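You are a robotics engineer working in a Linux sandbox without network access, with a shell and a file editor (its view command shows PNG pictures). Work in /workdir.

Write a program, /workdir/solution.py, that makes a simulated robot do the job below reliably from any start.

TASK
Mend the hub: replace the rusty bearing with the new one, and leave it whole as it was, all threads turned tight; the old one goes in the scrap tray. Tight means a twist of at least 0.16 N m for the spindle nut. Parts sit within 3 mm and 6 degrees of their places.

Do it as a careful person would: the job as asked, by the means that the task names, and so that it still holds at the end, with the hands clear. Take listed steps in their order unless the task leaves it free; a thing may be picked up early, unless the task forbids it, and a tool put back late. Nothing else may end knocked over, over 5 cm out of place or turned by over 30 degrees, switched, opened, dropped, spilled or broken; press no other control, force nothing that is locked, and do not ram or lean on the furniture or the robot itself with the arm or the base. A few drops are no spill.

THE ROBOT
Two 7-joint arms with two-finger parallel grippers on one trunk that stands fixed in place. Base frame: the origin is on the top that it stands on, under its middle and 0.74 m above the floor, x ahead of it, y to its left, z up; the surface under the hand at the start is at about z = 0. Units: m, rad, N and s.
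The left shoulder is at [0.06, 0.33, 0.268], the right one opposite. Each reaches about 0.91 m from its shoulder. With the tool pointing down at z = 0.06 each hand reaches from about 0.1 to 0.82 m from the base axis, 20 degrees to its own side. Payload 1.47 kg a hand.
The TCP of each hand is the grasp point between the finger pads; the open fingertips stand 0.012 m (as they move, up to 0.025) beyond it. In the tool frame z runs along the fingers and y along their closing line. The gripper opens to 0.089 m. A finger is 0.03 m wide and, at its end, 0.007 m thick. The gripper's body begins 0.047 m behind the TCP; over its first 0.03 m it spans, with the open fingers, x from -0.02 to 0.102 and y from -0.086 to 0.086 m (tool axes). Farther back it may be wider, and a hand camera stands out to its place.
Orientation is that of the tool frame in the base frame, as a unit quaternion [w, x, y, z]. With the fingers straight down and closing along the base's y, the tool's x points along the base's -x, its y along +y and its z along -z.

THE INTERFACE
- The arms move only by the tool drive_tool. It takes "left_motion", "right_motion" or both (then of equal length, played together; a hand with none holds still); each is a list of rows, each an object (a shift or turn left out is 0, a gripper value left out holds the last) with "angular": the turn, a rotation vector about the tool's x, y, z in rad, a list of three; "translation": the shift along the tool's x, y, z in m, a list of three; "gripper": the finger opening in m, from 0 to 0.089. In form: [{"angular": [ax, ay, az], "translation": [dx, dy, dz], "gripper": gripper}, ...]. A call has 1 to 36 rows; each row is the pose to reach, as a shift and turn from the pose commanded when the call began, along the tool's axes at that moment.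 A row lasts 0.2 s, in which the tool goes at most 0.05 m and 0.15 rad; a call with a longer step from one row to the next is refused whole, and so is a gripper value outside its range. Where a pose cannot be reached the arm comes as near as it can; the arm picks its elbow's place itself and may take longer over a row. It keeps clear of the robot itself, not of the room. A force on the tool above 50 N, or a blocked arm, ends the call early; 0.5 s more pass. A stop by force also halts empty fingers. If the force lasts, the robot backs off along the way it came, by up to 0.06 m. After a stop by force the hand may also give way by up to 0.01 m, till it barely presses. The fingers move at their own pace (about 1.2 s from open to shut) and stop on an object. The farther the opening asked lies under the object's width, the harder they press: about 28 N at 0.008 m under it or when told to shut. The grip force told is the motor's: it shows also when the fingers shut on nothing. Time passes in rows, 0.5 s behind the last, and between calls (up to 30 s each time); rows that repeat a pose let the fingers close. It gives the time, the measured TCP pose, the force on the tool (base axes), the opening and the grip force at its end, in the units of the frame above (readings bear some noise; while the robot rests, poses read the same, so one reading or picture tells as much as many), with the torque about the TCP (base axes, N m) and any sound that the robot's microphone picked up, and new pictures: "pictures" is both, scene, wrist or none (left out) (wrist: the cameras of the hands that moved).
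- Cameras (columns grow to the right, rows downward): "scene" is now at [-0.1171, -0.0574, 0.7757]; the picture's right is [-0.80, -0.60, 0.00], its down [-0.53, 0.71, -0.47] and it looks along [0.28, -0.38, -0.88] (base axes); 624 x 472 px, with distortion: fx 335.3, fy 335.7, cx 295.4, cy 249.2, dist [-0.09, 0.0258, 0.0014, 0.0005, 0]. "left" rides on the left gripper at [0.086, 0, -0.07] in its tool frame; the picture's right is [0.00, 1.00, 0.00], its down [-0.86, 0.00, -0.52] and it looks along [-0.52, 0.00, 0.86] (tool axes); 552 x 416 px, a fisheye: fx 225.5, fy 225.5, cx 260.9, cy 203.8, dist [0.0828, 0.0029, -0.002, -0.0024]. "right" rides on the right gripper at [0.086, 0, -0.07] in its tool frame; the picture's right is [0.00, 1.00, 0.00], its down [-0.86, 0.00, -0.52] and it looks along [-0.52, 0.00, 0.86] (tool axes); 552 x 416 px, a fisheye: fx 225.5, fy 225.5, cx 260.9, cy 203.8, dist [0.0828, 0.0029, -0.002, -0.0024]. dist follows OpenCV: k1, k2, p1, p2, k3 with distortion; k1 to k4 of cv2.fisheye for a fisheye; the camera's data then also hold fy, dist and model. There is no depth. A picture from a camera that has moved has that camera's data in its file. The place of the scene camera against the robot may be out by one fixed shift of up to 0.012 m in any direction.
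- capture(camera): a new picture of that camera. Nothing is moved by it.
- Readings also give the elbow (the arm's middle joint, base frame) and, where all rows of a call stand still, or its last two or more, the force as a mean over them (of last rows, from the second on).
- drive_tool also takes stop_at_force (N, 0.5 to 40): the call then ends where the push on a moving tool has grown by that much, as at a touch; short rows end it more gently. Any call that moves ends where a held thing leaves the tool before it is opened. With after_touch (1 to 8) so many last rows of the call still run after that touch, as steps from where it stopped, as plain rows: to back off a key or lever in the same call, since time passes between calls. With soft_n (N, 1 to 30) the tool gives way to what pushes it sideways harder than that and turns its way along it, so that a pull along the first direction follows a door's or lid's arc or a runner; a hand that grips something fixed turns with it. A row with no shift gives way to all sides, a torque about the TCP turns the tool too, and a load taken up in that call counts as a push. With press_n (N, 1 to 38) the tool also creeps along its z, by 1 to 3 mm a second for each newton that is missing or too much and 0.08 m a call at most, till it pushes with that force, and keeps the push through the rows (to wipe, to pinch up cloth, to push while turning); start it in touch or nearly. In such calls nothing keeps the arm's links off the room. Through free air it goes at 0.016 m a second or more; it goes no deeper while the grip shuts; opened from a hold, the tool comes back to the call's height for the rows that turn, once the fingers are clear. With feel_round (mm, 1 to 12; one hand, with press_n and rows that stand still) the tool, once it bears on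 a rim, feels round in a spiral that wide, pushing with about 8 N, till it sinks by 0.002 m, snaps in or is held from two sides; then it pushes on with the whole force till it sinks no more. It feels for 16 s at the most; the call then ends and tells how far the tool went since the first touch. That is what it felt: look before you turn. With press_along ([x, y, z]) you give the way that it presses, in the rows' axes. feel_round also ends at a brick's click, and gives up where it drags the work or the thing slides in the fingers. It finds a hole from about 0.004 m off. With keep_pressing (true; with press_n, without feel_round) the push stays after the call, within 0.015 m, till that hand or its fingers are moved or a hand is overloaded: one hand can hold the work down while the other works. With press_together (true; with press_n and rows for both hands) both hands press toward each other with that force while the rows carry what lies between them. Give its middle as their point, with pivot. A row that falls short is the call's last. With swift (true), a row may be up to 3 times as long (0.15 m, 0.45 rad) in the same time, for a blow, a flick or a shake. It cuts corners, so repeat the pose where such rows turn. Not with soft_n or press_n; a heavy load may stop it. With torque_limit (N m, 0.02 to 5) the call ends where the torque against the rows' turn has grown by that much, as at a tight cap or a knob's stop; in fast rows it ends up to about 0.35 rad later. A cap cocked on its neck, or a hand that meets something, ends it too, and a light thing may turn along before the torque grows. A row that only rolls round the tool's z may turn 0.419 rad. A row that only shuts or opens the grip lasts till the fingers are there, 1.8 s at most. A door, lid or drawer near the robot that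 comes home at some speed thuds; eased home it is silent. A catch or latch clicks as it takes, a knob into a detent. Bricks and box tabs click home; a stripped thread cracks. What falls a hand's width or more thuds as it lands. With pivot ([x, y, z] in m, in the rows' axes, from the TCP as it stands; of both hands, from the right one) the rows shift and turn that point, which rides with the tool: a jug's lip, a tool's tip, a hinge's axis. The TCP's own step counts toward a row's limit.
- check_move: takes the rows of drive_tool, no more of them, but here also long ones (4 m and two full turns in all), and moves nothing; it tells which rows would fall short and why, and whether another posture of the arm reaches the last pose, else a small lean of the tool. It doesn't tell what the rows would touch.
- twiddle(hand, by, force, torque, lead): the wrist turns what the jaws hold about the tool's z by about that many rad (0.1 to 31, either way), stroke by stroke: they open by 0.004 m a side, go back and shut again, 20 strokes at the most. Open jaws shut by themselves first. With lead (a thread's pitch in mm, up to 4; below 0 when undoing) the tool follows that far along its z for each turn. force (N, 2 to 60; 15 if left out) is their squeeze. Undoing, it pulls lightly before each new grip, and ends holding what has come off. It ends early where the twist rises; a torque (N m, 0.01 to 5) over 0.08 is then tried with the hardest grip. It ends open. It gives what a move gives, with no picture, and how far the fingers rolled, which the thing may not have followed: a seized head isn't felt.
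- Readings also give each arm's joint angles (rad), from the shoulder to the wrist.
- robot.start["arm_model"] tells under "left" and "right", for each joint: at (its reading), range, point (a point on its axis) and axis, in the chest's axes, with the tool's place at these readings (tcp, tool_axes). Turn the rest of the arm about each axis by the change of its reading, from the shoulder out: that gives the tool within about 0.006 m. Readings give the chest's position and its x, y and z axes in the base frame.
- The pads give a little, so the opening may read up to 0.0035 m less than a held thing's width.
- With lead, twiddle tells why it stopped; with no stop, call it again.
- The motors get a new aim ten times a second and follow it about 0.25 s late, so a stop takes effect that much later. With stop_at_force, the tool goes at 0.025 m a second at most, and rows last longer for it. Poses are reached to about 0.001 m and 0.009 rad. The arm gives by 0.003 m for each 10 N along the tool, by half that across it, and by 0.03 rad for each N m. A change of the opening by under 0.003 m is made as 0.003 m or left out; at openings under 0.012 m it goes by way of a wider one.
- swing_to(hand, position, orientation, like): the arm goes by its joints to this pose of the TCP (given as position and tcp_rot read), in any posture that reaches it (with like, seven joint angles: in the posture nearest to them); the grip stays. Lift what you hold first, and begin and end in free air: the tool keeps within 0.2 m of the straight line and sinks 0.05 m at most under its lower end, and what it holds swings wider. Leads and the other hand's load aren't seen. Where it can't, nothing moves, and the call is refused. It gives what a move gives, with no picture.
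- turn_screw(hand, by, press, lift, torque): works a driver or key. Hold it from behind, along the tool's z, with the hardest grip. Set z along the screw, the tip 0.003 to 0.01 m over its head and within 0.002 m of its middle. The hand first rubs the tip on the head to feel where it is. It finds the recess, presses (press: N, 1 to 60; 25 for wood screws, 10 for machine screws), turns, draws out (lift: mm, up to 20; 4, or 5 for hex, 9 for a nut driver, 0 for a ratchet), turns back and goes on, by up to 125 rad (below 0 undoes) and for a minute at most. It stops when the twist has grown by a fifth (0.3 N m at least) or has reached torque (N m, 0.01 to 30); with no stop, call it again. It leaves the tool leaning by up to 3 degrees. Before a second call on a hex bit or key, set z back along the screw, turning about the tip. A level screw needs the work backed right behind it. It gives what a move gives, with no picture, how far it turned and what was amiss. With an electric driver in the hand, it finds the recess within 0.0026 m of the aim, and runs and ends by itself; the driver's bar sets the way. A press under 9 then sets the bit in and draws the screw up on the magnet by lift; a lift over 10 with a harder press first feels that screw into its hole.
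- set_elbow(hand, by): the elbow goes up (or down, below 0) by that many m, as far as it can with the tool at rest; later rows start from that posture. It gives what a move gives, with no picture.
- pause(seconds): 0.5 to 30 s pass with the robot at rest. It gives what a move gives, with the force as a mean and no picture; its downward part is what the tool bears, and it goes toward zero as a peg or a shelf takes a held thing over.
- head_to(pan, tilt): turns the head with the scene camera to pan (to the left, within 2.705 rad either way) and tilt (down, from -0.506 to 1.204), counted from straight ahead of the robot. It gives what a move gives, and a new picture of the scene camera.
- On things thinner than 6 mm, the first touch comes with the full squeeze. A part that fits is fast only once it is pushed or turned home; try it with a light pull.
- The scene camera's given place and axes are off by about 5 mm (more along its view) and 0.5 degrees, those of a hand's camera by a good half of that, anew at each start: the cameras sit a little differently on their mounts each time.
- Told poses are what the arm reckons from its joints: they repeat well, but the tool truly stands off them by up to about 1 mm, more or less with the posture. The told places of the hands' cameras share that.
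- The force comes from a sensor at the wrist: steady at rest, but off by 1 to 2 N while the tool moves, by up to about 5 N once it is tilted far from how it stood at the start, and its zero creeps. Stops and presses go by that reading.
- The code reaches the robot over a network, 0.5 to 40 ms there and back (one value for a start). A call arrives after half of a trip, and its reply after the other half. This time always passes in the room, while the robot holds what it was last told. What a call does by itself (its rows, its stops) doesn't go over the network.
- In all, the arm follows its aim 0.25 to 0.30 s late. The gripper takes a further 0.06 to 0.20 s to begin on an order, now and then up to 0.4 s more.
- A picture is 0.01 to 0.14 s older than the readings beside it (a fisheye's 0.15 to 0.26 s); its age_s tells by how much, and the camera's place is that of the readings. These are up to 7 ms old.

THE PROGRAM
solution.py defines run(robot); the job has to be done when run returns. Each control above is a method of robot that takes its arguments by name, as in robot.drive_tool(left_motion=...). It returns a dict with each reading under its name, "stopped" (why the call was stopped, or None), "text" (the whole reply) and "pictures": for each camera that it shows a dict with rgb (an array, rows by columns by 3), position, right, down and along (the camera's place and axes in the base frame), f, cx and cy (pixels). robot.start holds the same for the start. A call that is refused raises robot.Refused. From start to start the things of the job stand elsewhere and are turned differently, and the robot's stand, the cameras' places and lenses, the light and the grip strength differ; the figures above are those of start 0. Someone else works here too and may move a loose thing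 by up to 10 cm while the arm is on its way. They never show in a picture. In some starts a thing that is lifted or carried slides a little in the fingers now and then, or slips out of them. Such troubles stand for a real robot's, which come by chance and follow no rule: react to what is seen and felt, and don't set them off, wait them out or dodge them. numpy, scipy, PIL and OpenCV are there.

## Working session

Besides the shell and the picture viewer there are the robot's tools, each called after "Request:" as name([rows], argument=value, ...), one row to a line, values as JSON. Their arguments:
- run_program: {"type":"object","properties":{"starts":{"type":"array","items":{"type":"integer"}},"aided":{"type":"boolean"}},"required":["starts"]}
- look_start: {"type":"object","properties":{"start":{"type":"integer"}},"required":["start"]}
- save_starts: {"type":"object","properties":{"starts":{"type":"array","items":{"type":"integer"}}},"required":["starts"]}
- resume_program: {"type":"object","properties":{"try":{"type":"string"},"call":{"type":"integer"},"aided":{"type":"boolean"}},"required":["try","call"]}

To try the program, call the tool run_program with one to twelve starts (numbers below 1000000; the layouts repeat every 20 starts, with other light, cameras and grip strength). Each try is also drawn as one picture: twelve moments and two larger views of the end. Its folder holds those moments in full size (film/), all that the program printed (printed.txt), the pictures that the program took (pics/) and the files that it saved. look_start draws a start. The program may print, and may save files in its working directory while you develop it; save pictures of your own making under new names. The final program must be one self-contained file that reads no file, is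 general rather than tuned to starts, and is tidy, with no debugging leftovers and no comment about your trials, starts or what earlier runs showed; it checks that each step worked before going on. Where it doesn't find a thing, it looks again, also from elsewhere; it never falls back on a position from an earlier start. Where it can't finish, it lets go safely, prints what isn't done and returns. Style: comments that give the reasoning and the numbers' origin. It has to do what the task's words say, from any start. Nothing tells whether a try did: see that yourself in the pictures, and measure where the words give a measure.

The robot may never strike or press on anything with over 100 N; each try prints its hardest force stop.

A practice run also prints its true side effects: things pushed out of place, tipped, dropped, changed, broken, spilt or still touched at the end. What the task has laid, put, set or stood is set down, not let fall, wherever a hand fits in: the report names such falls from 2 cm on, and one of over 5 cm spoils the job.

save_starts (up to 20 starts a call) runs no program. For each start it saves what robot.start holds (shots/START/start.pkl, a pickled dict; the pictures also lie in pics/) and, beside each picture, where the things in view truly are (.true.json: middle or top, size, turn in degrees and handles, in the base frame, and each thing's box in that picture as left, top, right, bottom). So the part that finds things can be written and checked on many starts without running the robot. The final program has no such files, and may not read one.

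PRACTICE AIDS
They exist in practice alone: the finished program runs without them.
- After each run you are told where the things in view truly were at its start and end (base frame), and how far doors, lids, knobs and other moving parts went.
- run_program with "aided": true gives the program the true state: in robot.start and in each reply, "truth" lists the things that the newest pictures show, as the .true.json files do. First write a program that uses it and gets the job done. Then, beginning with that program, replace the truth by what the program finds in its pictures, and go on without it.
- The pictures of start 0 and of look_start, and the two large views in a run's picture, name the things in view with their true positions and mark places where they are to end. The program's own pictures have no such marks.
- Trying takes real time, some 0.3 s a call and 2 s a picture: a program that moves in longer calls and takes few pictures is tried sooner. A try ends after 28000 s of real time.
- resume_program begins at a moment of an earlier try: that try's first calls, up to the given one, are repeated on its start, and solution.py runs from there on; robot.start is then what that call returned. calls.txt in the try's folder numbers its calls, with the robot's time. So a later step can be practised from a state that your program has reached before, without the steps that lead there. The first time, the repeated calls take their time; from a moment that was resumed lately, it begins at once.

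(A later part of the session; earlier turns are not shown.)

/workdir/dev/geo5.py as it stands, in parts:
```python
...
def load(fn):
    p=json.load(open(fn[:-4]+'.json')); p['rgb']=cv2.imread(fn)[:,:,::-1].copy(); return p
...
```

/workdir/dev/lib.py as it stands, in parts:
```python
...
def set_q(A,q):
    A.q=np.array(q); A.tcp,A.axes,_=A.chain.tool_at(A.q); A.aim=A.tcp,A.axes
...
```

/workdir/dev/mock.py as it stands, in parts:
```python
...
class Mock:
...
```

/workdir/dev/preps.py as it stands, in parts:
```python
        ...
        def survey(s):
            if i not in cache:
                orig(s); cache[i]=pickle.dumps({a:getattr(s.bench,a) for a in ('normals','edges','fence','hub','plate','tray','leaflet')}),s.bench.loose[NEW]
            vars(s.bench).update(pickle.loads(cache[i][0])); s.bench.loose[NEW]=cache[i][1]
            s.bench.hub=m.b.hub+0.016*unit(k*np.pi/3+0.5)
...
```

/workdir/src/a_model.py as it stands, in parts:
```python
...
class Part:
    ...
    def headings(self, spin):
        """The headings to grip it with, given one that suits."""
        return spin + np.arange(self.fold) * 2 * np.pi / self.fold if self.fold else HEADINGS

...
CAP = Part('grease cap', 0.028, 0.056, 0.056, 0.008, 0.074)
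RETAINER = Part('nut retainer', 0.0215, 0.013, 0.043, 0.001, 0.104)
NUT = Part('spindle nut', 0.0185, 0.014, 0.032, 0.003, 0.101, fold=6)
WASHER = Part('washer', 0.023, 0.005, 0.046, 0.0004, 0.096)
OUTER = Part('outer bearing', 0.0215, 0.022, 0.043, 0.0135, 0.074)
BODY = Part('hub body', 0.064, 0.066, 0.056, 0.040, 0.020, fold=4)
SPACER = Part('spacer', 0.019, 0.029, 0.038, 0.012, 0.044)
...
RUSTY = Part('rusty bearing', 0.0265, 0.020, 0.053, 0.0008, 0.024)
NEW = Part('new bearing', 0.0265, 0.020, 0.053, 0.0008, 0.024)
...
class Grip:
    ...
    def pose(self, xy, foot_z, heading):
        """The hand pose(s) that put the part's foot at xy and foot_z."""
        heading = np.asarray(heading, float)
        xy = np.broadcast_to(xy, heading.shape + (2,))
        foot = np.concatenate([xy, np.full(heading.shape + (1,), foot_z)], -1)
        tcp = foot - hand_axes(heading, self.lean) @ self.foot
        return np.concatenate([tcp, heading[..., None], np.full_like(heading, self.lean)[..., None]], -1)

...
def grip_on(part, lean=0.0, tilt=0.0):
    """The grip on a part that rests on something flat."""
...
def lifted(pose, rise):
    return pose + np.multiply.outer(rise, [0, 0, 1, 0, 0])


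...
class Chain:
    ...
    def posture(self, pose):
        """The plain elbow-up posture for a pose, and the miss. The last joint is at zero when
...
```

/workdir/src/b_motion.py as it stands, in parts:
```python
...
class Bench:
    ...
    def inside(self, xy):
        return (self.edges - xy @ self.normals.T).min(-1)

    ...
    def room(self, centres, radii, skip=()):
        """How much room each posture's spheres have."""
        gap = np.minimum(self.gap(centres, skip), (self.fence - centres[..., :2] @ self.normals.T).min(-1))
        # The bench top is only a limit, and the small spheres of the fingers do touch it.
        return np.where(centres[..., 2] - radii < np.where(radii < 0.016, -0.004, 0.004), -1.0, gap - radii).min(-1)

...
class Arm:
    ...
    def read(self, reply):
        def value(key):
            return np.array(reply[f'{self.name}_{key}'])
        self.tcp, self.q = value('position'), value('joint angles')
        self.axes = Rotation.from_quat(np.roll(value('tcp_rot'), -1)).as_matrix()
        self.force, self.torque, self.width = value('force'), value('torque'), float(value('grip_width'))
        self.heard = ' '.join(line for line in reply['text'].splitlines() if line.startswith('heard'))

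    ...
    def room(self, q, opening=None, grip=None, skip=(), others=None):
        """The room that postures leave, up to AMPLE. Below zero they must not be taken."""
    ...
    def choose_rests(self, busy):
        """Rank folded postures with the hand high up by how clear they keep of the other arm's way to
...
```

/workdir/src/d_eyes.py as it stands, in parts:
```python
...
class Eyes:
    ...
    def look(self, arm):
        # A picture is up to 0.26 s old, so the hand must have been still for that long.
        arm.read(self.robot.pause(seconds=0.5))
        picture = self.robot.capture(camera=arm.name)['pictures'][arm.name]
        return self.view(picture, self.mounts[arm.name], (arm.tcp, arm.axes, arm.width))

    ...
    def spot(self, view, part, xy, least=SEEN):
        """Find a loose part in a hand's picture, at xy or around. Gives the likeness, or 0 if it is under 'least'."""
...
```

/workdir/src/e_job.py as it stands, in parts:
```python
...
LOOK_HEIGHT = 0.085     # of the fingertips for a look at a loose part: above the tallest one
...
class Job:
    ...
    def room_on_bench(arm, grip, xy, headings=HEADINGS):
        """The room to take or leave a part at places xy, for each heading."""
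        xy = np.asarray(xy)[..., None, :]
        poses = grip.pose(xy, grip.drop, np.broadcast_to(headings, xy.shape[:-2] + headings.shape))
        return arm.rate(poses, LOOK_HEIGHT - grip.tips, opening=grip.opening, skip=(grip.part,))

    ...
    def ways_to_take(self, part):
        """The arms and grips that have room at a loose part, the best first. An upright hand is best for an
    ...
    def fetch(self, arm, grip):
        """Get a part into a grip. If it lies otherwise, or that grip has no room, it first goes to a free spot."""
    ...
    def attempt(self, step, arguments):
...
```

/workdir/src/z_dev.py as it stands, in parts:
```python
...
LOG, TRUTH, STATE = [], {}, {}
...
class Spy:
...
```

```bash
cd /workdir && cat src/z_dev.py | sed -n 1,260p | cut -c1-200; cat build.sh
```

```text
# ================= development only =================
import pickle, time, traceback
NAMES = {CAP: 'grease cap', RETAINER: 'blue nut retainer', NUT: 'spindle nut', WASHER: 'thick spindle washer', OUTER: 'small outer bearing',
         BODY: 'alloy hub body', SPACER: 'copper spacer sleeve', RUSTY: 'rusty bearing', NEW: 'new bearing'}
LOG, TRUTH, STATE = [], {}, {}


def note_truth(reply):
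    t = reply.get('truth') or []
    if isinstance(t, dict):
        t = t.get('things', [])
    for thing in t:
        if 'centre' in thing:
            TRUTH[thing['name']] = dict(thing, at=len(LOG))
    return t


def plain(v):
    if isinstance(v, Part):
        return ('PART', v.name)
    if isinstance(v, Arm):
        return ('ARM', v.name)
    if isinstance(v, Grip):
        return ('GRIP', v.part.name, v.lean, tuple(map(float, v.foot)), v.opening, v.tilt)
        return {plain(k): plain(x) for k, x in v.items()}
    if isinstance(v, (list, tuple, set)):
        return type(v)(plain(x) for x in v)
    return v


def unplain(v, job):
    parts = {p.name: p for p in NAMES}
    if isinstance(v, tuple) and v and isinstance(v[0], str):
        if v[0] == 'PART':
            return parts[v[1]]
        if v[0] == 'ARM':
            return job.arms[v[1] == 'right']
        if v[0] == 'GRIP':
            return Grip(parts[v[1]], *v[2:])
        return {unplain(k, job): unplain(x, job) for k, x in v.items()}
    if isinstance(v, (list, tuple, set)):
        return type(v)(unplain(x, job) for x in v)
    return v


def holders(job):
    return dict(job=job, bench=job.bench, left=job.arms[0], right=job.arms[1], eyes=job.eyes)


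def snapshot(job):
    skip = ('robot', 'bench', 'arms', 'eyes', 'chain', 'other', 'sightings')
    return {n: {k: plain(v) for k, v in vars(o).items() if k not in skip} for n, o in holders(job).items()}


def restore(robot, state):
    job = STATE['job'] = Job(robot)
    for n, o in holders(job).items():
        for k, v in state.get(n, {}).items():
            setattr(o, k, unplain(v, job))
    if isinstance(robot, Spy):
        for arm in job.arms:
            was = arm.tcp
            arm.read(robot.start)
            if norm(was - arm.tcp) > 0.0005:
                print('resumed off by', mm(arm.tcp - was))
                arm.aim = arm.tcp, arm.axes
    return job


def show(arm, tag='', zero=None):
    f, t = (arm.force, arm.torque) if zero is None else (arm.force - zero[0], arm.torque - zero[1])
    print(tag, (arm.tcp * 1000).round(1), 'h%.1f l%.1f' % tuple(np.degrees(arm.pose[3:])), 'F', f.round(1), 'T', t.round(2), 'w%.1f' % (arm.width * 1000), arm.heard)


def tell(job, arm, *parts):
    job.eyes.look(arm)
    for p in parts:
        t = TRUTH.get(NAMES[p])
        print('   true', p.name, t and (t['centre'], t['foot_top_z'], t['yaw'], t['tilt'], 'stale' * (t['at'] != len(LOG))))


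class Spy:
    def __init__(self, robot):
        self._r, self.start, self.Refused = robot, robot.start, robot.Refused
        note_truth(robot.start)

    def __getattr__(self, name):
        f = getattr(self._r, name)

        def call(**kw):
            where = [fr.name for fr in traceback.extract_stack()[:-1]]
            where = where[where.index('attempt') + 1:] if 'attempt' in where else where[-4:]
            job = STATE.get('job')
            entry = dict(call=name, where=where, step=STATE.get('step'), cpu=time.process_time(),
                         kw={k: ((len(v), v[-1]) if k.endswith('motion') else v) for k, v in kw.items()})
            if job:
                entry['state'] = snapshot(job)      # as it is before this call
            LOG.append(entry)
            reply = f(**kw)
            entry['reply'] = {k: v for k, v in reply.items() if k != 'pictures'}
            entry['cams'] = {c: {k: v for k, v in p.items() if k != 'rgb'} for c, p in (reply.get('pictures') or {}).items()}
            if entry['cams']:
                note_truth(reply)
            return reply
        return call


def truth_of(part):
    t = TRUTH.get(NAMES[part])
    if t is None:
        raise Trouble(f'no truth for {part.name}')
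    if t['at'] != len(LOG):
        print('stale truth', part.name, len(LOG) - t['at'])
    return t


def mm(v):
    return (np.asarray(v) * 1000).round(1).tolist()


def fresh(name):
    t = TRUTH.get(NAMES.get(name, name))
    return t if t and t['at'] == len(LOG) else None


def watch(name):
    def deco(report):
        original = getattr(Eyes, name)

        def wrapped(self, *a, **k):
            before = getattr(a[0], 'grip', None)
            result = original(self, *a, **k)
            report(self, result, before, *a)
            return result
        setattr(Eyes, name, wrapped)
    return deco


if STUB:
    def locate_hub(self, arm, heading):
        self.study(arm, None, self.bench.hub, HUB_LOOK, heading)
        t = truth_of(BODY)
        self.bench.hub, self.bench.plate = np.array(t['centre'][:2]), np.radians(t['yaw'])
        self.bench.spin[BODY] = np.radians(t['yaw'])

    def look(self, arm):
        self.robot.capture(camera=arm.name)

    def study(self, arm, shape, xy, height, heading):
        self.sightings[arm.name] = []
        asides = np.outer([0, -0.03, 0.03], unit(bearing_of(xy - arm.chain.base)))
        for turn in 1.5, -1.5, 0.0:
            poses = np.array([[*(xy + aside), height, heading + turn * share, 0] for aside in asides for share in (1, 0.75, 0.5, 0.25)])
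            roomy = arm.rate(poses, 0.0) > 0.002
            if roomy.any():
                arm.travel(poses[[roomy.argmax()]], opening=0.089)
                self.look(arm)
        return xy, None

    def spot(self, view, part, xy, least=0):
        t = truth_of(part)
        if norm(t['centre'][:2] - self.bench.hub) < 0.01:
            return 0.0
        self.bench.loose[part] = np.array(t['centre'][:2])
        self.bench.spin[part] = np.radians(t['yaw'] + 30 * (part is NUT and not t['tilt']))
        self.bench.tipped.pop(part, None)
        if t['tilt']:
            self.bench.tipped[part] = round(np.radians(t['tilt']), 2)
        return 0.6

    def spot_tray(self, view):
        t = TRUTH['scrap tray']
        self.bench.tray = np.r_[t['centre'][:2], np.radians(t['yaw'])]
        return True

    def rise_of(self, arm, part):
        self.look(arm)
        t = truth_of(part)
        self.bench.spin[part] = np.radians(t['yaw'] + 30 * (part is NUT))
        return t['centre'][2] - part.height / 2 - part.seat if norm(t['centre'][:2] - self.bench.hub) < 0.01 else None

    def check_grip(self, arm):
        self.look(arm)

    def review(self, *a, **k):
        pass
    for f in (locate_hub, look, study, spot, spot_tray, rise_of, check_grip, review):
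        setattr(Eyes, f.__name__, f)
else:
    @watch('locate_hub')
    def _(self, result, before, arm, heading):
        if t := fresh(BODY):
            print('hub', arm.name, mm(self.bench.hub - t['centre'][:2]))

    @watch('spot')
    def _(self, result, before, view, part, *a):
        t = fresh(part)
        if result < SURE or self.bench.tipped.get(part) or t and (norm(self.bench.loose[part] - t['centre'][:2]) > 0.002 or t['tilt'] > 2):
            print(' ', len(LOG), 'spot', part.name, round(result, 2), self.bench.tipped.get(part, ''), t and (mm(self.bench.loose[part] - t['centre'][:2]), t['tilt']))

    @watch('rise_of')
    def _(self, result, before, arm, part):
        t = fresh(part)
        true = t and t['centre'][2] - part.height / 2 - part.seat
        if result is None or result > 0.0035 or t and (abs(true) > 0.002 or t['tilt'] > 2):
            print(' ', len(LOG), 'rise', part.name, result and mm(result), t and (mm(true), t['tilt']))

    @watch('check_grip')
    def _(self, result, before, arm):
        part, t = arm.grip.part, fresh(arm.grip.part)
        off = t and (np.array(t['centre']) - [0, 0, part.height / 2] - arm.tcp - arm.axes @ arm.grip.foot) @ hand_axes(arm.pose[3])
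        if before != arm.grip or t and (norm(off) > 0.002 or t['tilt'] > 3):
            print(' ', len(LOG), 'grip', part.name, 'by', mm(np.subtract(arm.grip.foot, before.foot)), round(np.degrees(arm.grip.lean - before.lean)), 'left', t and (mm(off), t['tilt']))

_calibrate = Eyes.calibrate


def calibrate(self, arm, xy, doubt):
    if doubt < 0.001 and not STUB and (t := TRUTH.get(NAMES[BODY])):
        print('felt', mm(xy - t['centre'][:2]))
    return _calibrate(self, arm, xy, doubt) if self.sightings.get(arm.name) else xy


Eyes.calibrate = calibrate
_attempt, _run = Job.attempt, run


def attempt(self, step, arguments):
    STATE['job'], STATE['step'] = self, ' '.join([getattr(step, '__name__', '')] + [a.name for a in arguments])
    try:
        return _attempt(self, step, arguments)
    except Exception as e:
        if not isinstance(e, Trouble):
            print(traceback.format_exc()[-1500:])
        raise


Job.attempt = attempt


def run(robot):
    try:
        if 'experiment' in globals():
            spy = Spy(robot)
            experiment(restore(spy, pickle.loads(SAVED)) if SAVED else Job(spy), spy)
        else:
            _run(Spy(robot))
    except Exception:
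        print(traceback.format_exc()[-1500:])
    finally:
        last = [e for e in LOG if 'reply' in e]
        print('calls', len(LOG), 'clock', last and last[-1]['reply'].get('clock'), 'cpu %.0f' % time.process_time(), 'step', STATE.get('step'))
        if not STATE.get('mock'):
            pickle.dump(dict(start={k: v for k, v in robot.start.items() if k != 'pictures'}, log=LOG), open('log.pkl', 'wb'))
#!/bin/bash
# usage: build.sh final | stub | dev
cd /workdir
if [ "$1" = final ]; then cat src/[a-y]_*.py > solution.py
else ( cat src/[a-y]_*.py; echo; echo "STUB = $([ "$1" = stub ] && echo True || echo False)"; cat src/z_dev.py ) > solution.py; fi
python3 -m py_compile solution.py && echo built $1
```

```bash
cd /workdir && cat dev/s201.py; ls runs/049_start214/pics | head -20; ls runs/049_start214/pics | tail -8; cat dev/mock.py | sed -n 1,80p | cut -c1-200
```

```text
exec(open('/workdir/dev/lib.py').read())
import os
np.set_printoptions(suppress=True,linewidth=200,precision=3)
n=sys.argv[1]
start=pickle.load(open(f'/workdir/shots/{n}/start.pkl','rb'))
files=sorted(glob.glob(f'/workdir/runs/044_start{n}/pics/*scene.png'))[1:]
class R:
    def __init__(s): s.start=start
    def head_to(s,**k):
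        f=files.pop(0); return dict(pictures=dict(scene=dict(json.load(open(f[:-4]+'.json')),rgb=cv2.imread(f)[...,::-1])))
job=Job(R()); b=job.bench; T=true_things(n)
for k in range(2):
    b.daring=0.3*k
    job.eyes.survey()
    print('hub',b.hub,'true',T['grease cap']['centre'],'plate',np.degrees(b.plate),'leaflet',b.leaflet,true_bench(int(n)%20).leaflet,'new',b.loose[NEW])
    try: job.choose_worker(); print(job.worker.name,job.home,job.sweep)
    except Trouble as t: print(t)
    for arm in job.arms:
        print(arm.name,'body',job.room_at_hub(arm,grip_on(BODY),BODY.headings(b.plate))*1000)
        print('  nut',(job.room_at_hub(arm,grip_on(NUT),HEADINGS)*1000).round(1))
        print('  look',(arm.rate(overhead(b.hub),0)*1000).round(1))
000_left.json
000_left.png
000_right.json
000_right.png
000_scene.json
000_scene.png
001_scene.json
001_scene.png
002_scene.json
002_scene.png
003_scene.json
003_scene.png
004_scene.json
004_scene.png
005_scene.json
005_scene.png
018_left.json
018_left.png
026_left.json
026_left.png
428_left.json
428_left.png
447_left.json
447_left.png
451_left.json
451_left.png
462_left.json
462_left.png
"""Kinematic stand-in for the robot, to try the planning offline. usage: mock.py layouts..."""
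exec(open('/workdir/dev/lib.py').read())
STUB=True
exec(compile(open('/workdir/src/z_dev.py').read(),'dev','exec'),globals())
class Refused(Exception): pass
class Mock:
    Refused=Refused
    def __init__(s,i,shake=None):
        s.d=sweep(i); s.start=s.d['start']; s.T=T=true_things(i); s.b=b=true_bench(i); s.clock=0; s.heads=0
        b.plate=np.radians(T['alloy hub body']['yaw'])
        s.A=dict(zip(('left','right'),arms_of(s.start,b)))
        s.foot={p:np.r_[b.hub,p.seat] for p in b.fitted}; s.foot[NEW]=np.r_[b.loose[NEW],0]
        s.yaw={p:b.plate for p in s.foot}; s.nut=4.4*2*np.pi; s.held={}; s.F={n:np.zeros(3) for n in s.A}; s.Tq={n:np.zeros(3) for n in s.A}
        s.worst=(1,''); s.ax={p:UP.copy() for p in s.foot}; s.rng=np.random.default_rng(shake); s.shake=shake; s.story=[]
    def tilt(s,p): return np.arccos(np.clip(s.ax[p][2],-1,1))
    def land(s,p,xy,lo,hi,gap):
        for _ in range(200):
            at=xy+s.rng.uniform(lo,hi)*unit(s.rng.uniform(0,7))
            if s.b.floor_gap(at,skip=(p,))>p.radius+gap: s.b.loose[p]=at; s.foot[p]=np.r_[at,0]; return True
    def trouble(s,n):
        w=LOG[-1]['where']
        if s.shake is None: return
        if n in s.held and 'travel' in w and len(s.story)<5 and s.rng.random()<0.035:
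            p=s.held[n][0]
            if s.land(p,s.foot[p][:2],0,0.12,-0.004):
                del s.held[n]; s.A[n].grip=None; s.A[n].width=max(0,p.width-0.012); t=np.radians(s.rng.choice([0]*(len(LYING[p])+1)+list(LYING[p]))) if p is not BODY else 0
                s.yaw[p]=s.rng.uniform(0,7); s.settle(p,np.r_[np.sin(t)*unit(s.yaw[p]),np.cos(t)]); s.story.append(f'drop {p.name.split()[-1] if "bear" not in p.name else p.name.split()[0]} {np.degree
        if 'pick' in w and 'travel' in w and len(s.story)<5 and s.b.loose and s.rng.random()<0.04:
            f=sys._getframe()
            while f.f_code.co_name!='pick': f=f.f_back
            p=f.f_locals['part']
            if p in s.b.loose and s.land(p,s.b.loose[p],0.05,0.1,0.01): s.story.append('move '+p.name)
    def settle(s,p,ax):
        t=np.degrees(np.arccos(np.clip(ax[2],-1,1))); sec=np.array(SECTIONS[p]); up=np.degrees(np.arctan2(sec[0,0],p.height*550))
        if p in REVERSIBLE and t>90: t=180-t; ax=-ax
        t=np.radians(0 if t<up else 180 if t>180-up-5 and 180 in LYING[p] else min([l for l in LYING[p] if l<180] or [0],key=lambda l:abs(l-t)))
        if 0<t<3: s.yaw[p]=bearing_of(ax)
        s.ax[p]=np.r_[np.sin(t)*unit(s.yaw[p]),np.cos(t)]; s.b.tipped.pop(p,None)
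        if t: s.b.tipped[p]=t
    def reply(s,stopped=None,text=''):
        r=dict(stopped=stopped,text=text,clock=round(s.clock,1),pictures={})
        for n,a in s.A.items():
            r.update({n+'_position':a.tcp.tolist(),n+'_tcp_rot':np.roll(Rotation.from_matrix(a.axes).as_quat(),1).tolist(),n+'_force':s.F[n].tolist(),n+'_torque':s.Tq[n].tolist(),n+'_grip_width':a.wid
        return r
    def truth(s):
        return [dict(name=NAMES[p],centre=(f+[0,0,p.height/2]).tolist(),yaw=np.degrees(s.yaw[p]),tilt=round(np.degrees(s.tilt(p)))) for p,f in s.foot.items()]+[s.T['scrap tray']]
    def head_to(s,pan,tilt):
        r=s.reply(); r['pictures']=s.d['sweep'][int(round(pan/0.75))+2]['pictures']; r['truth']=s.truth(); return r
    def pause(s,seconds): s.clock+=seconds; return s.reply()
    def capture(s,camera):
        r=s.reply(); r['pictures']={camera:s.start['pictures'][camera]}; r['truth']=s.truth(); return r
    def check(s,a,what):
        near=norm(a.tcp[:2]-s.b.hub)<0.05
        skip=('hub',)*bool(near)+tuple(p for p,xy in s.b.loose.items() if norm(xy-a.tcp[:2])<0.04)
        r=float(a.room(a.q,skip=skip,grip=a.grip if a.grip and s.tilt(a.grip.part)<0.1 else None))
        if r<s.worst[0]: s.worst=(r,f"{STATE.get('step')} {LOG[-1]['where'][1:]} {what} {a.pose.round(2)}")
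    def swing_to(s,hand,position,orientation,like):
        a=s.A[hand]
        for q in np.linspace(a.q,like,12): set_q(a,q); s.check(a,'swing')
        s.clock+=3; return s.reply()
    def support(s,p,xy):
        if p is NUT and 0.004<norm(xy-s.b.hub)<0.012: return SPINDLE_TOP
        if norm(xy-s.b.hub)<0.006: return p.seat+(min(s.nut,4*2*np.pi)/2/np.pi*PITCH if p is NUT else 0)
        return TRAY_FLOOR if square_gap(xy,s.b.tray[:2],s.b.tray[2])<0.06 else 0
    def drive_tool(s,left_motion=None,right_motion=None,stop_at_force=None,torque_limit=None,**kw):
        n='left' if left_motion else 'right'; a=s.A[n]; rows=left_motion or right_motion; o,R=a.aim; text=''; stopped=None
        assert len(rows)<=36
        pp,pR=o,R; when=s.rng.integers(len(rows))
        for k,row in enumerate(rows):
            if k==when and s.trouble(n): stopped='a held thing left the tool'; a.aim=a.tcp,a.axes; break
            p,X=o+R@row['translation'],R@rotation(row['angular'])
            assert norm(p-pp)<0.0501 and norm(rotvec(pR.T@X))<0.1501,('long row',norm(p-pp),norm(rotvec(pR.T@X)))
            s.clock+=max(0.2,norm(p-pp)/0.025 if stop_at_force else 0); pp,pR=p,X; h0=a.pose[3]
            pose=np.array([*p,bearing_of(X[:,1])+np.pi/2,np.arcsin(-X[2,0])]); turn=wrap(pose[3]-h0)
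            low=tip_reach(a.width)*np.cos(pose[4])+0.015*abs(np.sin(pose[4])); high=9; s.Tq[n]=np.zeros(3); top=None
            if n in s.held:
                part,mid,ax=s.held[n]; s.ax[part]=X@ax; foot=mid-part.middle(s.tilt(part))*UP@X; f=p+X@foot; on=norm(f[:2]-s.b.hub)<0.004
                if part is NUT and on and s.foot[NUT][2]<0.1105:
                    s.nut=min(s.nut+turn,4.4*2*np.pi); s.Tq[n][2]=max(0,-s.nut)*1.5
                    if s.nut<3.99*2*np.pi: high=s.support(part,f[:2])-(X@foot)[2]
```

```bash
cd /workdir && cat > dev/s214b.py <<'E'
exec(open('/workdir/dev/mock.py').read().split("if __name__")[0])
np.set_printoptions(suppress=True,linewidth=200,precision=3)
start=pickle.load(open('/workdir/shots/214/start.pkl','rb'))
files=sorted(glob.glob('/workdir/runs/049_start214/pics/*scene.png'))[1:6]
class Rr:
    def __init__(s): s.start=start
    def head_to(s,**k):
        f=files.pop(0); return dict(pictures=dict(scene=dict(json.load(open(f[:-4]+'.json')),rgb=cv2.imread(f)[...,::-1])))
real=Job(Rr()); real.eyes.survey(); rb=real.bench
print('real leaflet',rb.leaflet,'edges',rb.edges,'fence',rb.fence,'normals',rb.normals)
STATE['mock']=True; m=Mock(14); job=Job(Spy(m)); job.attempt(job.prepare,()); b=job.bench; L,R=job.arms
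print('mock leaflet',b.leaflet,'true',m.b.leaflet,'edges',b.edges,'true',m.b.edges,'fence',m.b.fence)
b.leaflet,b.edges,b.fence,b.normals=rb.leaflet,rb.edges,rb.fence,rb.normals
loose={BODY:(0.488,0.222),OUTER:(0.292,-0.114),WASHER:(0.151,0.063),NUT:(0.216,-0.353),RETAINER:(0.137,-0.016),CAP:(0.052,-0.122),RUSTY:(0.421,-0.373)}
for B in b,m.b:
    B.fitted=[NEW,SPACER]; B.loose={p:np.array(v) for p,v in loose.items()}
for p,v in loose.items(): m.foot[p]=np.r_[v,0]
m.foot[NEW]=np.r_[b.hub,NEW.seat]; m.yaw[BODY]=b.spin[BODY]=np.radians(-40); b.spin[NUT]=0
q=L.chain.posture(np.array([0.464,0.211,0.168,-0.52,0]))[0]; set_q(L,q); set_q(m.A['left'],q)
print('inside',b.inside(b.loose[BODY]),m.b.inside(b.loose[BODY]))
for b.daring in 0,0.3,0.6,0.85:
    g=grip_on(BODY); print('daring',b.daring,'here',L.room(L.q),'take',job.room_on_bench(L,g,b.loose[BODY],b.headings(g))*1000,[(a.name,g.lean) for a,g in job.ways_to_take(BODY)])
    rise=LOOK_HEIGHT-g.tips; poses=lifted(g.pose(b.loose[BODY],0,b.headings(g)),rise); q=L.chain.posture(poses)[0]
    print('  goal room with open jaws, part counted',L.room(q)*1000,'narrow',L.room(q,g.opening)*1000,'skip',L.room(q,skip=(BODY,))*1000)
try: job.attempt(job.refit,(BODY,)); print('OK', m.worst)
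except Trouble as t: print('FAIL',t)
E
python3 dev/s214b.py 2>&1 | cut -c1-260; for f in 447 451 462; do python3 -c "
import json;d=json.load(open('runs/049_start214/pics/${f}_left.json'));print({k:d[k] for k in ('position','along','right')})"; done
```

```text
real leaflet [ 0.36  -0.093  0.908] edges [0.573 0.378 0.286 0.898] fence [0.573 0.578 0.486 1.098] normals [[ 0.707  0.707]
 [-0.707  0.707]
 [-0.707 -0.707]
 [ 0.707 -0.707]]
mock leaflet [ 0.366 -0.099  0.908] true [ 0.361 -0.098  0.925] edges [0.573 0.37  0.294 0.908] true [0.574 0.371 0.293 0.911] fence [0.574 0.571 0.493 1.111]
inside 0.07071067811863507 0.07077726747053203
daring 0 here 0.010392739612012498 take [ -7.061 -36.954  -7.061  15.16 ] [('left', 0.0), ('left', 0.35)]
  goal room with open jaws, part counted [-16.525 -36.954 -16.525  15.16 ] narrow [ -7.061 -36.954  -7.061  14.147] skip [-16.525 -36.954 -16.525  15.16 ]
daring 0.3 here 0.010392739612012498 take [ -7.061 -36.954  -7.061  15.16 ] [('left', 0.0), ('left', 0.35)]
  goal room with open jaws, part counted [-16.525 -36.954 -16.525  15.16 ] narrow [ -7.061 -36.954  -7.061  15.16 ] skip [-16.525 -36.954 -16.525  15.16 ]
daring 0.6 here 0.010392739612012498 take [ -7.061 -36.954  -7.061  15.16 ] [('left', 0.0), ('left', 0.35)]
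  goal room with open jaws, part counted [-16.525 -36.954 -16.525  15.16 ] narrow [ -7.061 -36.954  -7.061  15.16 ] skip [-16.525 -36.954 -16.525  15.16 ]
daring 0.85 here 0.010392739612012498 take [ -7.061 -36.954  -7.061  15.16 ] [('left', 0.0), ('left', 0.35)]
  goal room with open jaws, part counted [-16.525 -36.954 -16.525  15.16 ] narrow [ -7.061 -36.954  -7.061  15.16 ] skip [-16.525 -36.954 -16.525  15.16 ]
OK (-0.0009363969771679411, "refit hub body ['refit', 'put_on', 'over_spindle', 'travel', 'swing'] swing [ 0.37 -0.02  0.34 -1.41 -0.  ]")
{'position': [0.2186, -0.2471, 0.2283], 'along': [-0.1363, 0.5028, -0.8536], 'right': [-0.9655, -0.2605, 0.0008]}
{'position': [0.484, 0.1819, 0.1797], 'along': [-0.3692, 0.3686, -0.8532], 'right': [-0.7075, -0.7068, 0.0007]}
{'position': [0.5398, 0.1673, 0.2372], 'along': [-0.4597, 0.2603, -0.8491], 'right': [-0.4988, -0.8667, 0.0043]}
```

```bash
cd /workdir && ./build.sh dev && cat dev/replay.py | head -40 | cut -c1-200; cat dev/log.py | cut -c1-200
```

```text
built dev
"""Feed a logged run's replies to solution.py and compare its calls with the logged ones."""
import sys,glob,pickle,os,json,numpy as np,cv2
sys.path.insert(0,'/workdir'); import solution
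d=glob.glob(f'/workdir/runs/*{sys.argv[1]}')[-1]; D=pickle.load(open(d+'/log.pkl','rb'))
files=sorted(glob.glob(d+'/pics/*.png'),key=lambda f:int(os.path.basename(f).split('_')[0]))
first=[f for f in files if os.path.basename(f).startswith('000')]; files=[f for f in files if f not in first]
class R:
    class Refused(Exception): pass
    def __init__(s):
        s.i=0; s.worst=0
        pics={}
        for c in ('scene','left','right'):
            f=[f for f in first if c in f][0]; pics[c]=dict(json.load(open(f[:-4]+'.json')),rgb=cv2.imread(f)[...,::-1])
        s.start=dict(D['start'],pictures=pics)
    def __getattr__(s,name):
        def call(**kw):
            e=D['log'][s.i]; s.i+=1
            bad=name!=e['call']
            for k,v in kw.items():
                if k.endswith('motion') and not bad:
                    n,row=e['kw'].get(k,(0,None)); bad=n!=len(v) or np.abs(np.subtract(row['translation'],v[-1]['translation'])).max()>1e-4
                    if bad and 'set_down' in e['where']: bad=False
            if bad: print('differs at',s.i,name,e['call'],e['where']); os._exit(0)
            if 'reply' not in e: raise s.Refused('')
            return dict(e['reply'],pictures={c:dict(p,rgb=cv2.imread(files.pop(0))[...,::-1]) for c,p in e['cams'].items()})
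        return call
r=R(); solution.run(r); print('same',r.i,len(D['log']))
"""usage: log.py run_dir from to [filter]"""
import pickle,sys,glob,numpy as np
from scipy.spatial.transform import Rotation
d=glob.glob(f'/workdir/runs/*{sys.argv[1]}')[-1]; D=pickle.load(open(d+'/log.pkl','rb')); L=D['log']
def f(v,k=1,n=1): return '['+' '.join(f'{x*k:.{n}f}' for x in v)+']'
if len(sys.argv)==2:
    last=None; out=[]
    for i,e in enumerate(L,1):
        if e['step']!=last: out.append(f"{i}:{e['step']}"); last=e['step']
    print(', '.join(out)); sys.exit()
a,b=int(sys.argv[2]),int(sys.argv[3]); flt=sys.argv[4] if len(sys.argv)>4 else ''
for i,e in enumerate(L,1):
    if not a<=i<=b: continue
    w='>'.join(x for x in e['where'] if x not in('attempt','drive','line','line_to','call','strip','refit','look','jaws'))
    if flt and not any(x in w for x in flt.split(',')): continue
    r=e.get('reply')
    if r is None: print(i,w,'REFUSED',e['kw']); continue
    kw=e['kw']; h=kw.get('hand') or kw.get('camera') or ('left' if 'left_motion' in kw else 'right')
    if e['call']=='capture' or e['call']=='head_to': print(i,w,e['call']); continue
    R=Rotation.from_quat(np.roll(r[h+'_tcp_rot'],-1)).as_matrix()
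    known=('clock','left_','right_','chest','head')
    t=[l for l in r['text'].split('\n') if not l.startswith(known) and 'joints allow' not in l and 'stops so far' not in l and not l.startswith('stopped in')]
    st=r['stopped'] or ''
    print(i,w[-34:],h[0],f(r[h+'_position'],1000),'h%.0f l%.0f'%(np.degrees(np.arctan2(R[1,1],R[0,1]))+90,np.degrees(np.arcsin(-R[2,0]))),'F',f(r[h+'_force']),'Tz %.2f'%r[h+'_torque'][2],'w%.1f'%(r[h+
```

Request:
run_program(starts=[214])

```text
start 214: the program ran to its end; ended at 1105 s after 645 calls; force stops 0; side effects: none; picture: runs/051_start214/film.png
truly, at the start (base frame, m): new bearing middle [0.287, -0.293, 0.01], turned -87.0 degrees; alloy hub body middle [0.196, -0.165, 0.053], turned -45.0 degrees; grease cap middle [0.196, -0.165, 0.102], turned -45.0 degrees; scrap tray top [0.422, -0.374, 0.004], turned -24.0 degrees; trailer hub leaflet middle [0.419, -0.021, 0.133], turned -37.0 degrees; scrap tray middle [0.422, -0.374, 0.015], turned -24.0 degrees
truly, at the end (base frame, m): alloy hub body middle [0.195, -0.166, 0.053], turned -46.0 degrees; small outer bearing middle [0.195, -0.165, 0.084], turned -42.0 degrees; thick spindle washer middle [0.195, -0.165, 0.098], turned -44.0 degrees; blue nut retainer middle [0.196, -0.165, 0.111], turned -30.0 degrees; grease cap middle [0.195, -0.166, 0.102], turned -46.0 degrees; rusty bearing middle [0.421, -0.373, 0.014], turned -53.0 degrees; scrap tray top [0.422, -0.374, 0.004], turned -24.0 degrees
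The nut is tight, at 0.27 N m.
  617 spot grease cap 0.43  None
The hub is mended.
calls 645 clock 1104.7 cpu 37 step refit grease cap
```

```bash
cd /workdir && cat > solution.py <<'E'
import pickle
def run(robot):
    pickle.dump(dict(robot.start), open('moment.pkl', 'wb'))
    for k in ('left_position', 'left_joint angles', 'left_grip_width', 'right_position', 'right_joint angles'):
        print(k, robot.start[k])
E
sed -n 385,414p runs/049_start214/calls.txt | awk '{printf "%s:%s ", $1, $4}'; ls runs/049_start214/pics | grep png | tail -8
```

```text
385:drive_tool 386:drive_tool 387:drive_tool 388:drive_tool 389:drive_tool 390:drive_tool 391:drive_tool 392:drive_tool 393:drive_tool 394:drive_tool 395:drive_tool 396:drive_tool 397:drive_tool 398:pause 399:capture 400:drive_tool 401:pause 402:capture 403:drive_tool 404:drive_tool 405:drive_tool 406:drive_tool 407:drive_tool 408:swing_to 409:drive_tool 410:drive_tool 411:drive_tool 412:pause 413:capture 414:drive_tool 411_left.png
414_left.png
416_left.png
419_left.png
428_left.png
447_left.png
451_left.png
462_left.png
```

Request:
resume_program(try="049_start214", call=413)

```text
start 214: the program ran to its end; ended at 709 s after 0 calls; force stops 0; side effects: none; picture: runs/052_start214/film.png
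truly, at the start (base frame, m): new bearing middle [0.287, -0.293, 0.01], turned -87.0 degrees; alloy hub body middle [0.196, -0.165, 0.053], turned -45.0 degrees; grease cap middle [0.196, -0.165, 0.102], turned -45.0 degrees; scrap tray top [0.422, -0.374, 0.004], turned -24.0 degrees; trailer hub leaflet middle [0.419, -0.021, 0.133], turned -37.0 degrees; scrap tray middle [0.422, -0.374, 0.015], turned -24.0 degrees
truly, at the end (base frame, m): new bearing middle [0.195, -0.165, 0.034], turned 155.0 degrees; copper spacer sleeve middle [0.196, -0.165, 0.059], turned 63.0 degrees; alloy hub body middle [0.488, 0.222, 0.033], turned -40.0 degrees; small outer bearing middle [0.292, -0.114, 0.011], turned 32.0 degrees; thick spindle washer middle [0.151, 0.063, 0.003], turned -17.0 degrees; spindle nut middle [0.216, -0.353, 0.007], turned 75.0 degrees; blue nut retainer middle [0.137, -0.016, 0.007], turned 30.0 degrees; grease cap middle [0.052, -0.122, 0.028], turned -53.0 degrees; rusty bearing middle [0.421, -0.373, 0.014], turned -141.0 degrees; scrap tray top [0.422, -0.374, 0.004], turned -24.0 degrees; trailer hub leaflet middle [0.419, -0.021, 0.133], turned -37.0 degrees
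left_position [0.4643, 0.2093, 0.1668]
left_joint angles [0.609, -0.077, -0.316, 2.306, -0.03, 0.92, -0.208]
left_grip_width 0.0888
right_position [0.1915, -0.6654, 0.5779]
right_joint angles [0.387, 0.049, -1.663, 0.948, 0.054, 2.196, -0.04]
```

```bash
cd /workdir && ./build.sh final && cat > dev/s214c.py <<'E'
exec(open('/workdir/dev/lib.py').read())
np.set_printoptions(suppress=True,linewidth=200,precision=3)
start=pickle.load(open('/workdir/shots/214/start.pkl','rb')); mom=pickle.load(open('/workdir/runs/052_start214/moment.pkl','rb'))
files=sorted(glob.glob('/workdir/runs/049_start214/pics/*scene.png'))[1:6]
class Moved(Exception): pass
class Rr:
    class Refused(Exception): pass
    def __init__(s): s.start=start
    def head_to(s,**k):
        f=files.pop(0); return dict(pictures=dict(scene=dict(json.load(open(f[:-4]+'.json')),rgb=cv2.imread(f)[...,::-1])))
    def pause(s,**k): return mom
    def capture(s,**k): return mom
    def drive_tool(s,**k): raise Moved(str({a:len(v) for a,v in k.items()}))
    def swing_to(s,**k): raise Moved('swing')
job=Job(Rr()); job.eyes.survey(); b=job.bench; L,R=job.arms
for arm in job.arms: arm.choose_rests(np.array([b.hub,b.tray[:2],*b.loose.values()]))
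b.hub=np.array([0.196,-0.165]); job.worker=job.active=L; job.eyes.sightings['left']=[]
for a in job.arms: a.read(mom); a.aim=a.tcp,a.axes
R.rests[0]=R.q
loose={BODY:(0.45,0.2),OUTER:(0.292,-0.114),WASHER:(0.151,0.063),NUT:(0.216,-0.353),RETAINER:(0.137,-0.016),CAP:(0.052,-0.122),RUSTY:(0.421,-0.373)}
b.fitted=[NEW,SPACER]; b.loose={p:np.array(v) for p,v in loose.items()}; b.tipped[BODY]=0.0
print('spot',job.eyes.spot(job.eyes.look(L),BODY,L.tcp[:2]),b.loose[BODY],b.tipped,np.degrees(b.spin[BODY]))
for b.daring in 0,0.3,0.6,0.85:
    g=grip_on(BODY); print('daring',b.daring,'here',L.room(L.q),'take',job.room_on_bench(L,g,b.loose[BODY],b.headings(g))*1000,np.degrees(b.headings(g)),[(a.name,g.lean) for a,g in job.ways_to_take(BODY)])
    rise=LOOK_HEIGHT-g.tips; poses=lifted(g.pose(b.loose[BODY],0,b.headings(g)),rise); q=L.chain.posture(poses)[0]
    print('  goal room with open jaws, part counted',L.room(q)*1000,'narrow',L.room(q,g.opening)*1000,'skip',L.room(q,skip=(BODY,))*1000)
    try: job.fetch(L,g)
    except (Trouble,Moved) as t: print('  ->',type(t).__name__,t)
print(L.pose, L.q, q)
E
python3 dev/s214c.py 2>&1 | cut -c1-260
```

```text
built final
spot 0.5883425945352493 [0.489 0.222] {Part(name='hub body', radius=0.064, height=0.066, width=0.056, tips=0.04, seat=0.02, fold=4): 0.0} 49.8425316235563
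daring 0 here 0.010713354014687777 take [-38.223  -8.323  14.167  -8.323] [ 49.843 139.843 229.843 319.843] [('left', 0.0), ('left', 0.35)]
  goal room with open jaws, part counted [-38.223 -32.607 -32.607 -32.607] narrow [-42.007 -42.007 -42.007 -42.007] skip [-38.223 -17.689  14.167 -17.689]
  -> Cramped the left arm finds no clear way
daring 0.3 here 0.010713354014687777 take [-38.223  -8.323  14.167  -8.323] [ 49.843 139.843 229.843 319.843] [('left', 0.0), ('left', 0.35)]
  goal room with open jaws, part counted [-38.223 -31.407 -31.407 -31.407] narrow [-40.807 -40.807 -40.807 -40.807] skip [-38.223 -17.689  14.167 -17.689]
  -> Cramped the left arm finds no clear way
daring 0.6 here 0.010713354014687777 take [-38.223  -8.323  14.167  -8.323] [ 49.843 139.843 229.843 319.843] [('left', 0.0), ('left', 0.35)]
  goal room with open jaws, part counted [-38.223 -30.207 -30.207 -30.207] narrow [-39.607 -39.607 -39.607 -39.607] skip [-38.223 -17.689  14.167 -17.689]
  -> Cramped the left arm finds no clear way
daring 0.85 here 0.010713354014687777 take [-38.223  -8.323  14.167  -8.323] [ 49.843 139.843 229.843 319.843] [('left', 0.0), ('left', 0.35)]
  goal room with open jaws, part counted [-38.223 -29.207 -29.207 -29.207] narrow [-38.607 -38.607 -38.607 -38.607] skip [-38.223 -17.689  14.167 -17.689]
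  -> Cramped the left arm finds no clear way
[ 0.464  0.209  0.167 -0.522  0.01 ] [ 0.609 -0.077 -0.316  2.306 -0.03   0.92  -0.208] [[ 0.245  0.091 -0.     2.313  0.     0.738  1.115]
 [ 0.245  0.09  -0.     2.313  0.     0.738  2.686]
 [ 0.245  0.09  -0.     2.313  0.     0.738 -2.026]
 [ 0.245  0.091  0.     2.313  0.     0.738 -0.455]]
```

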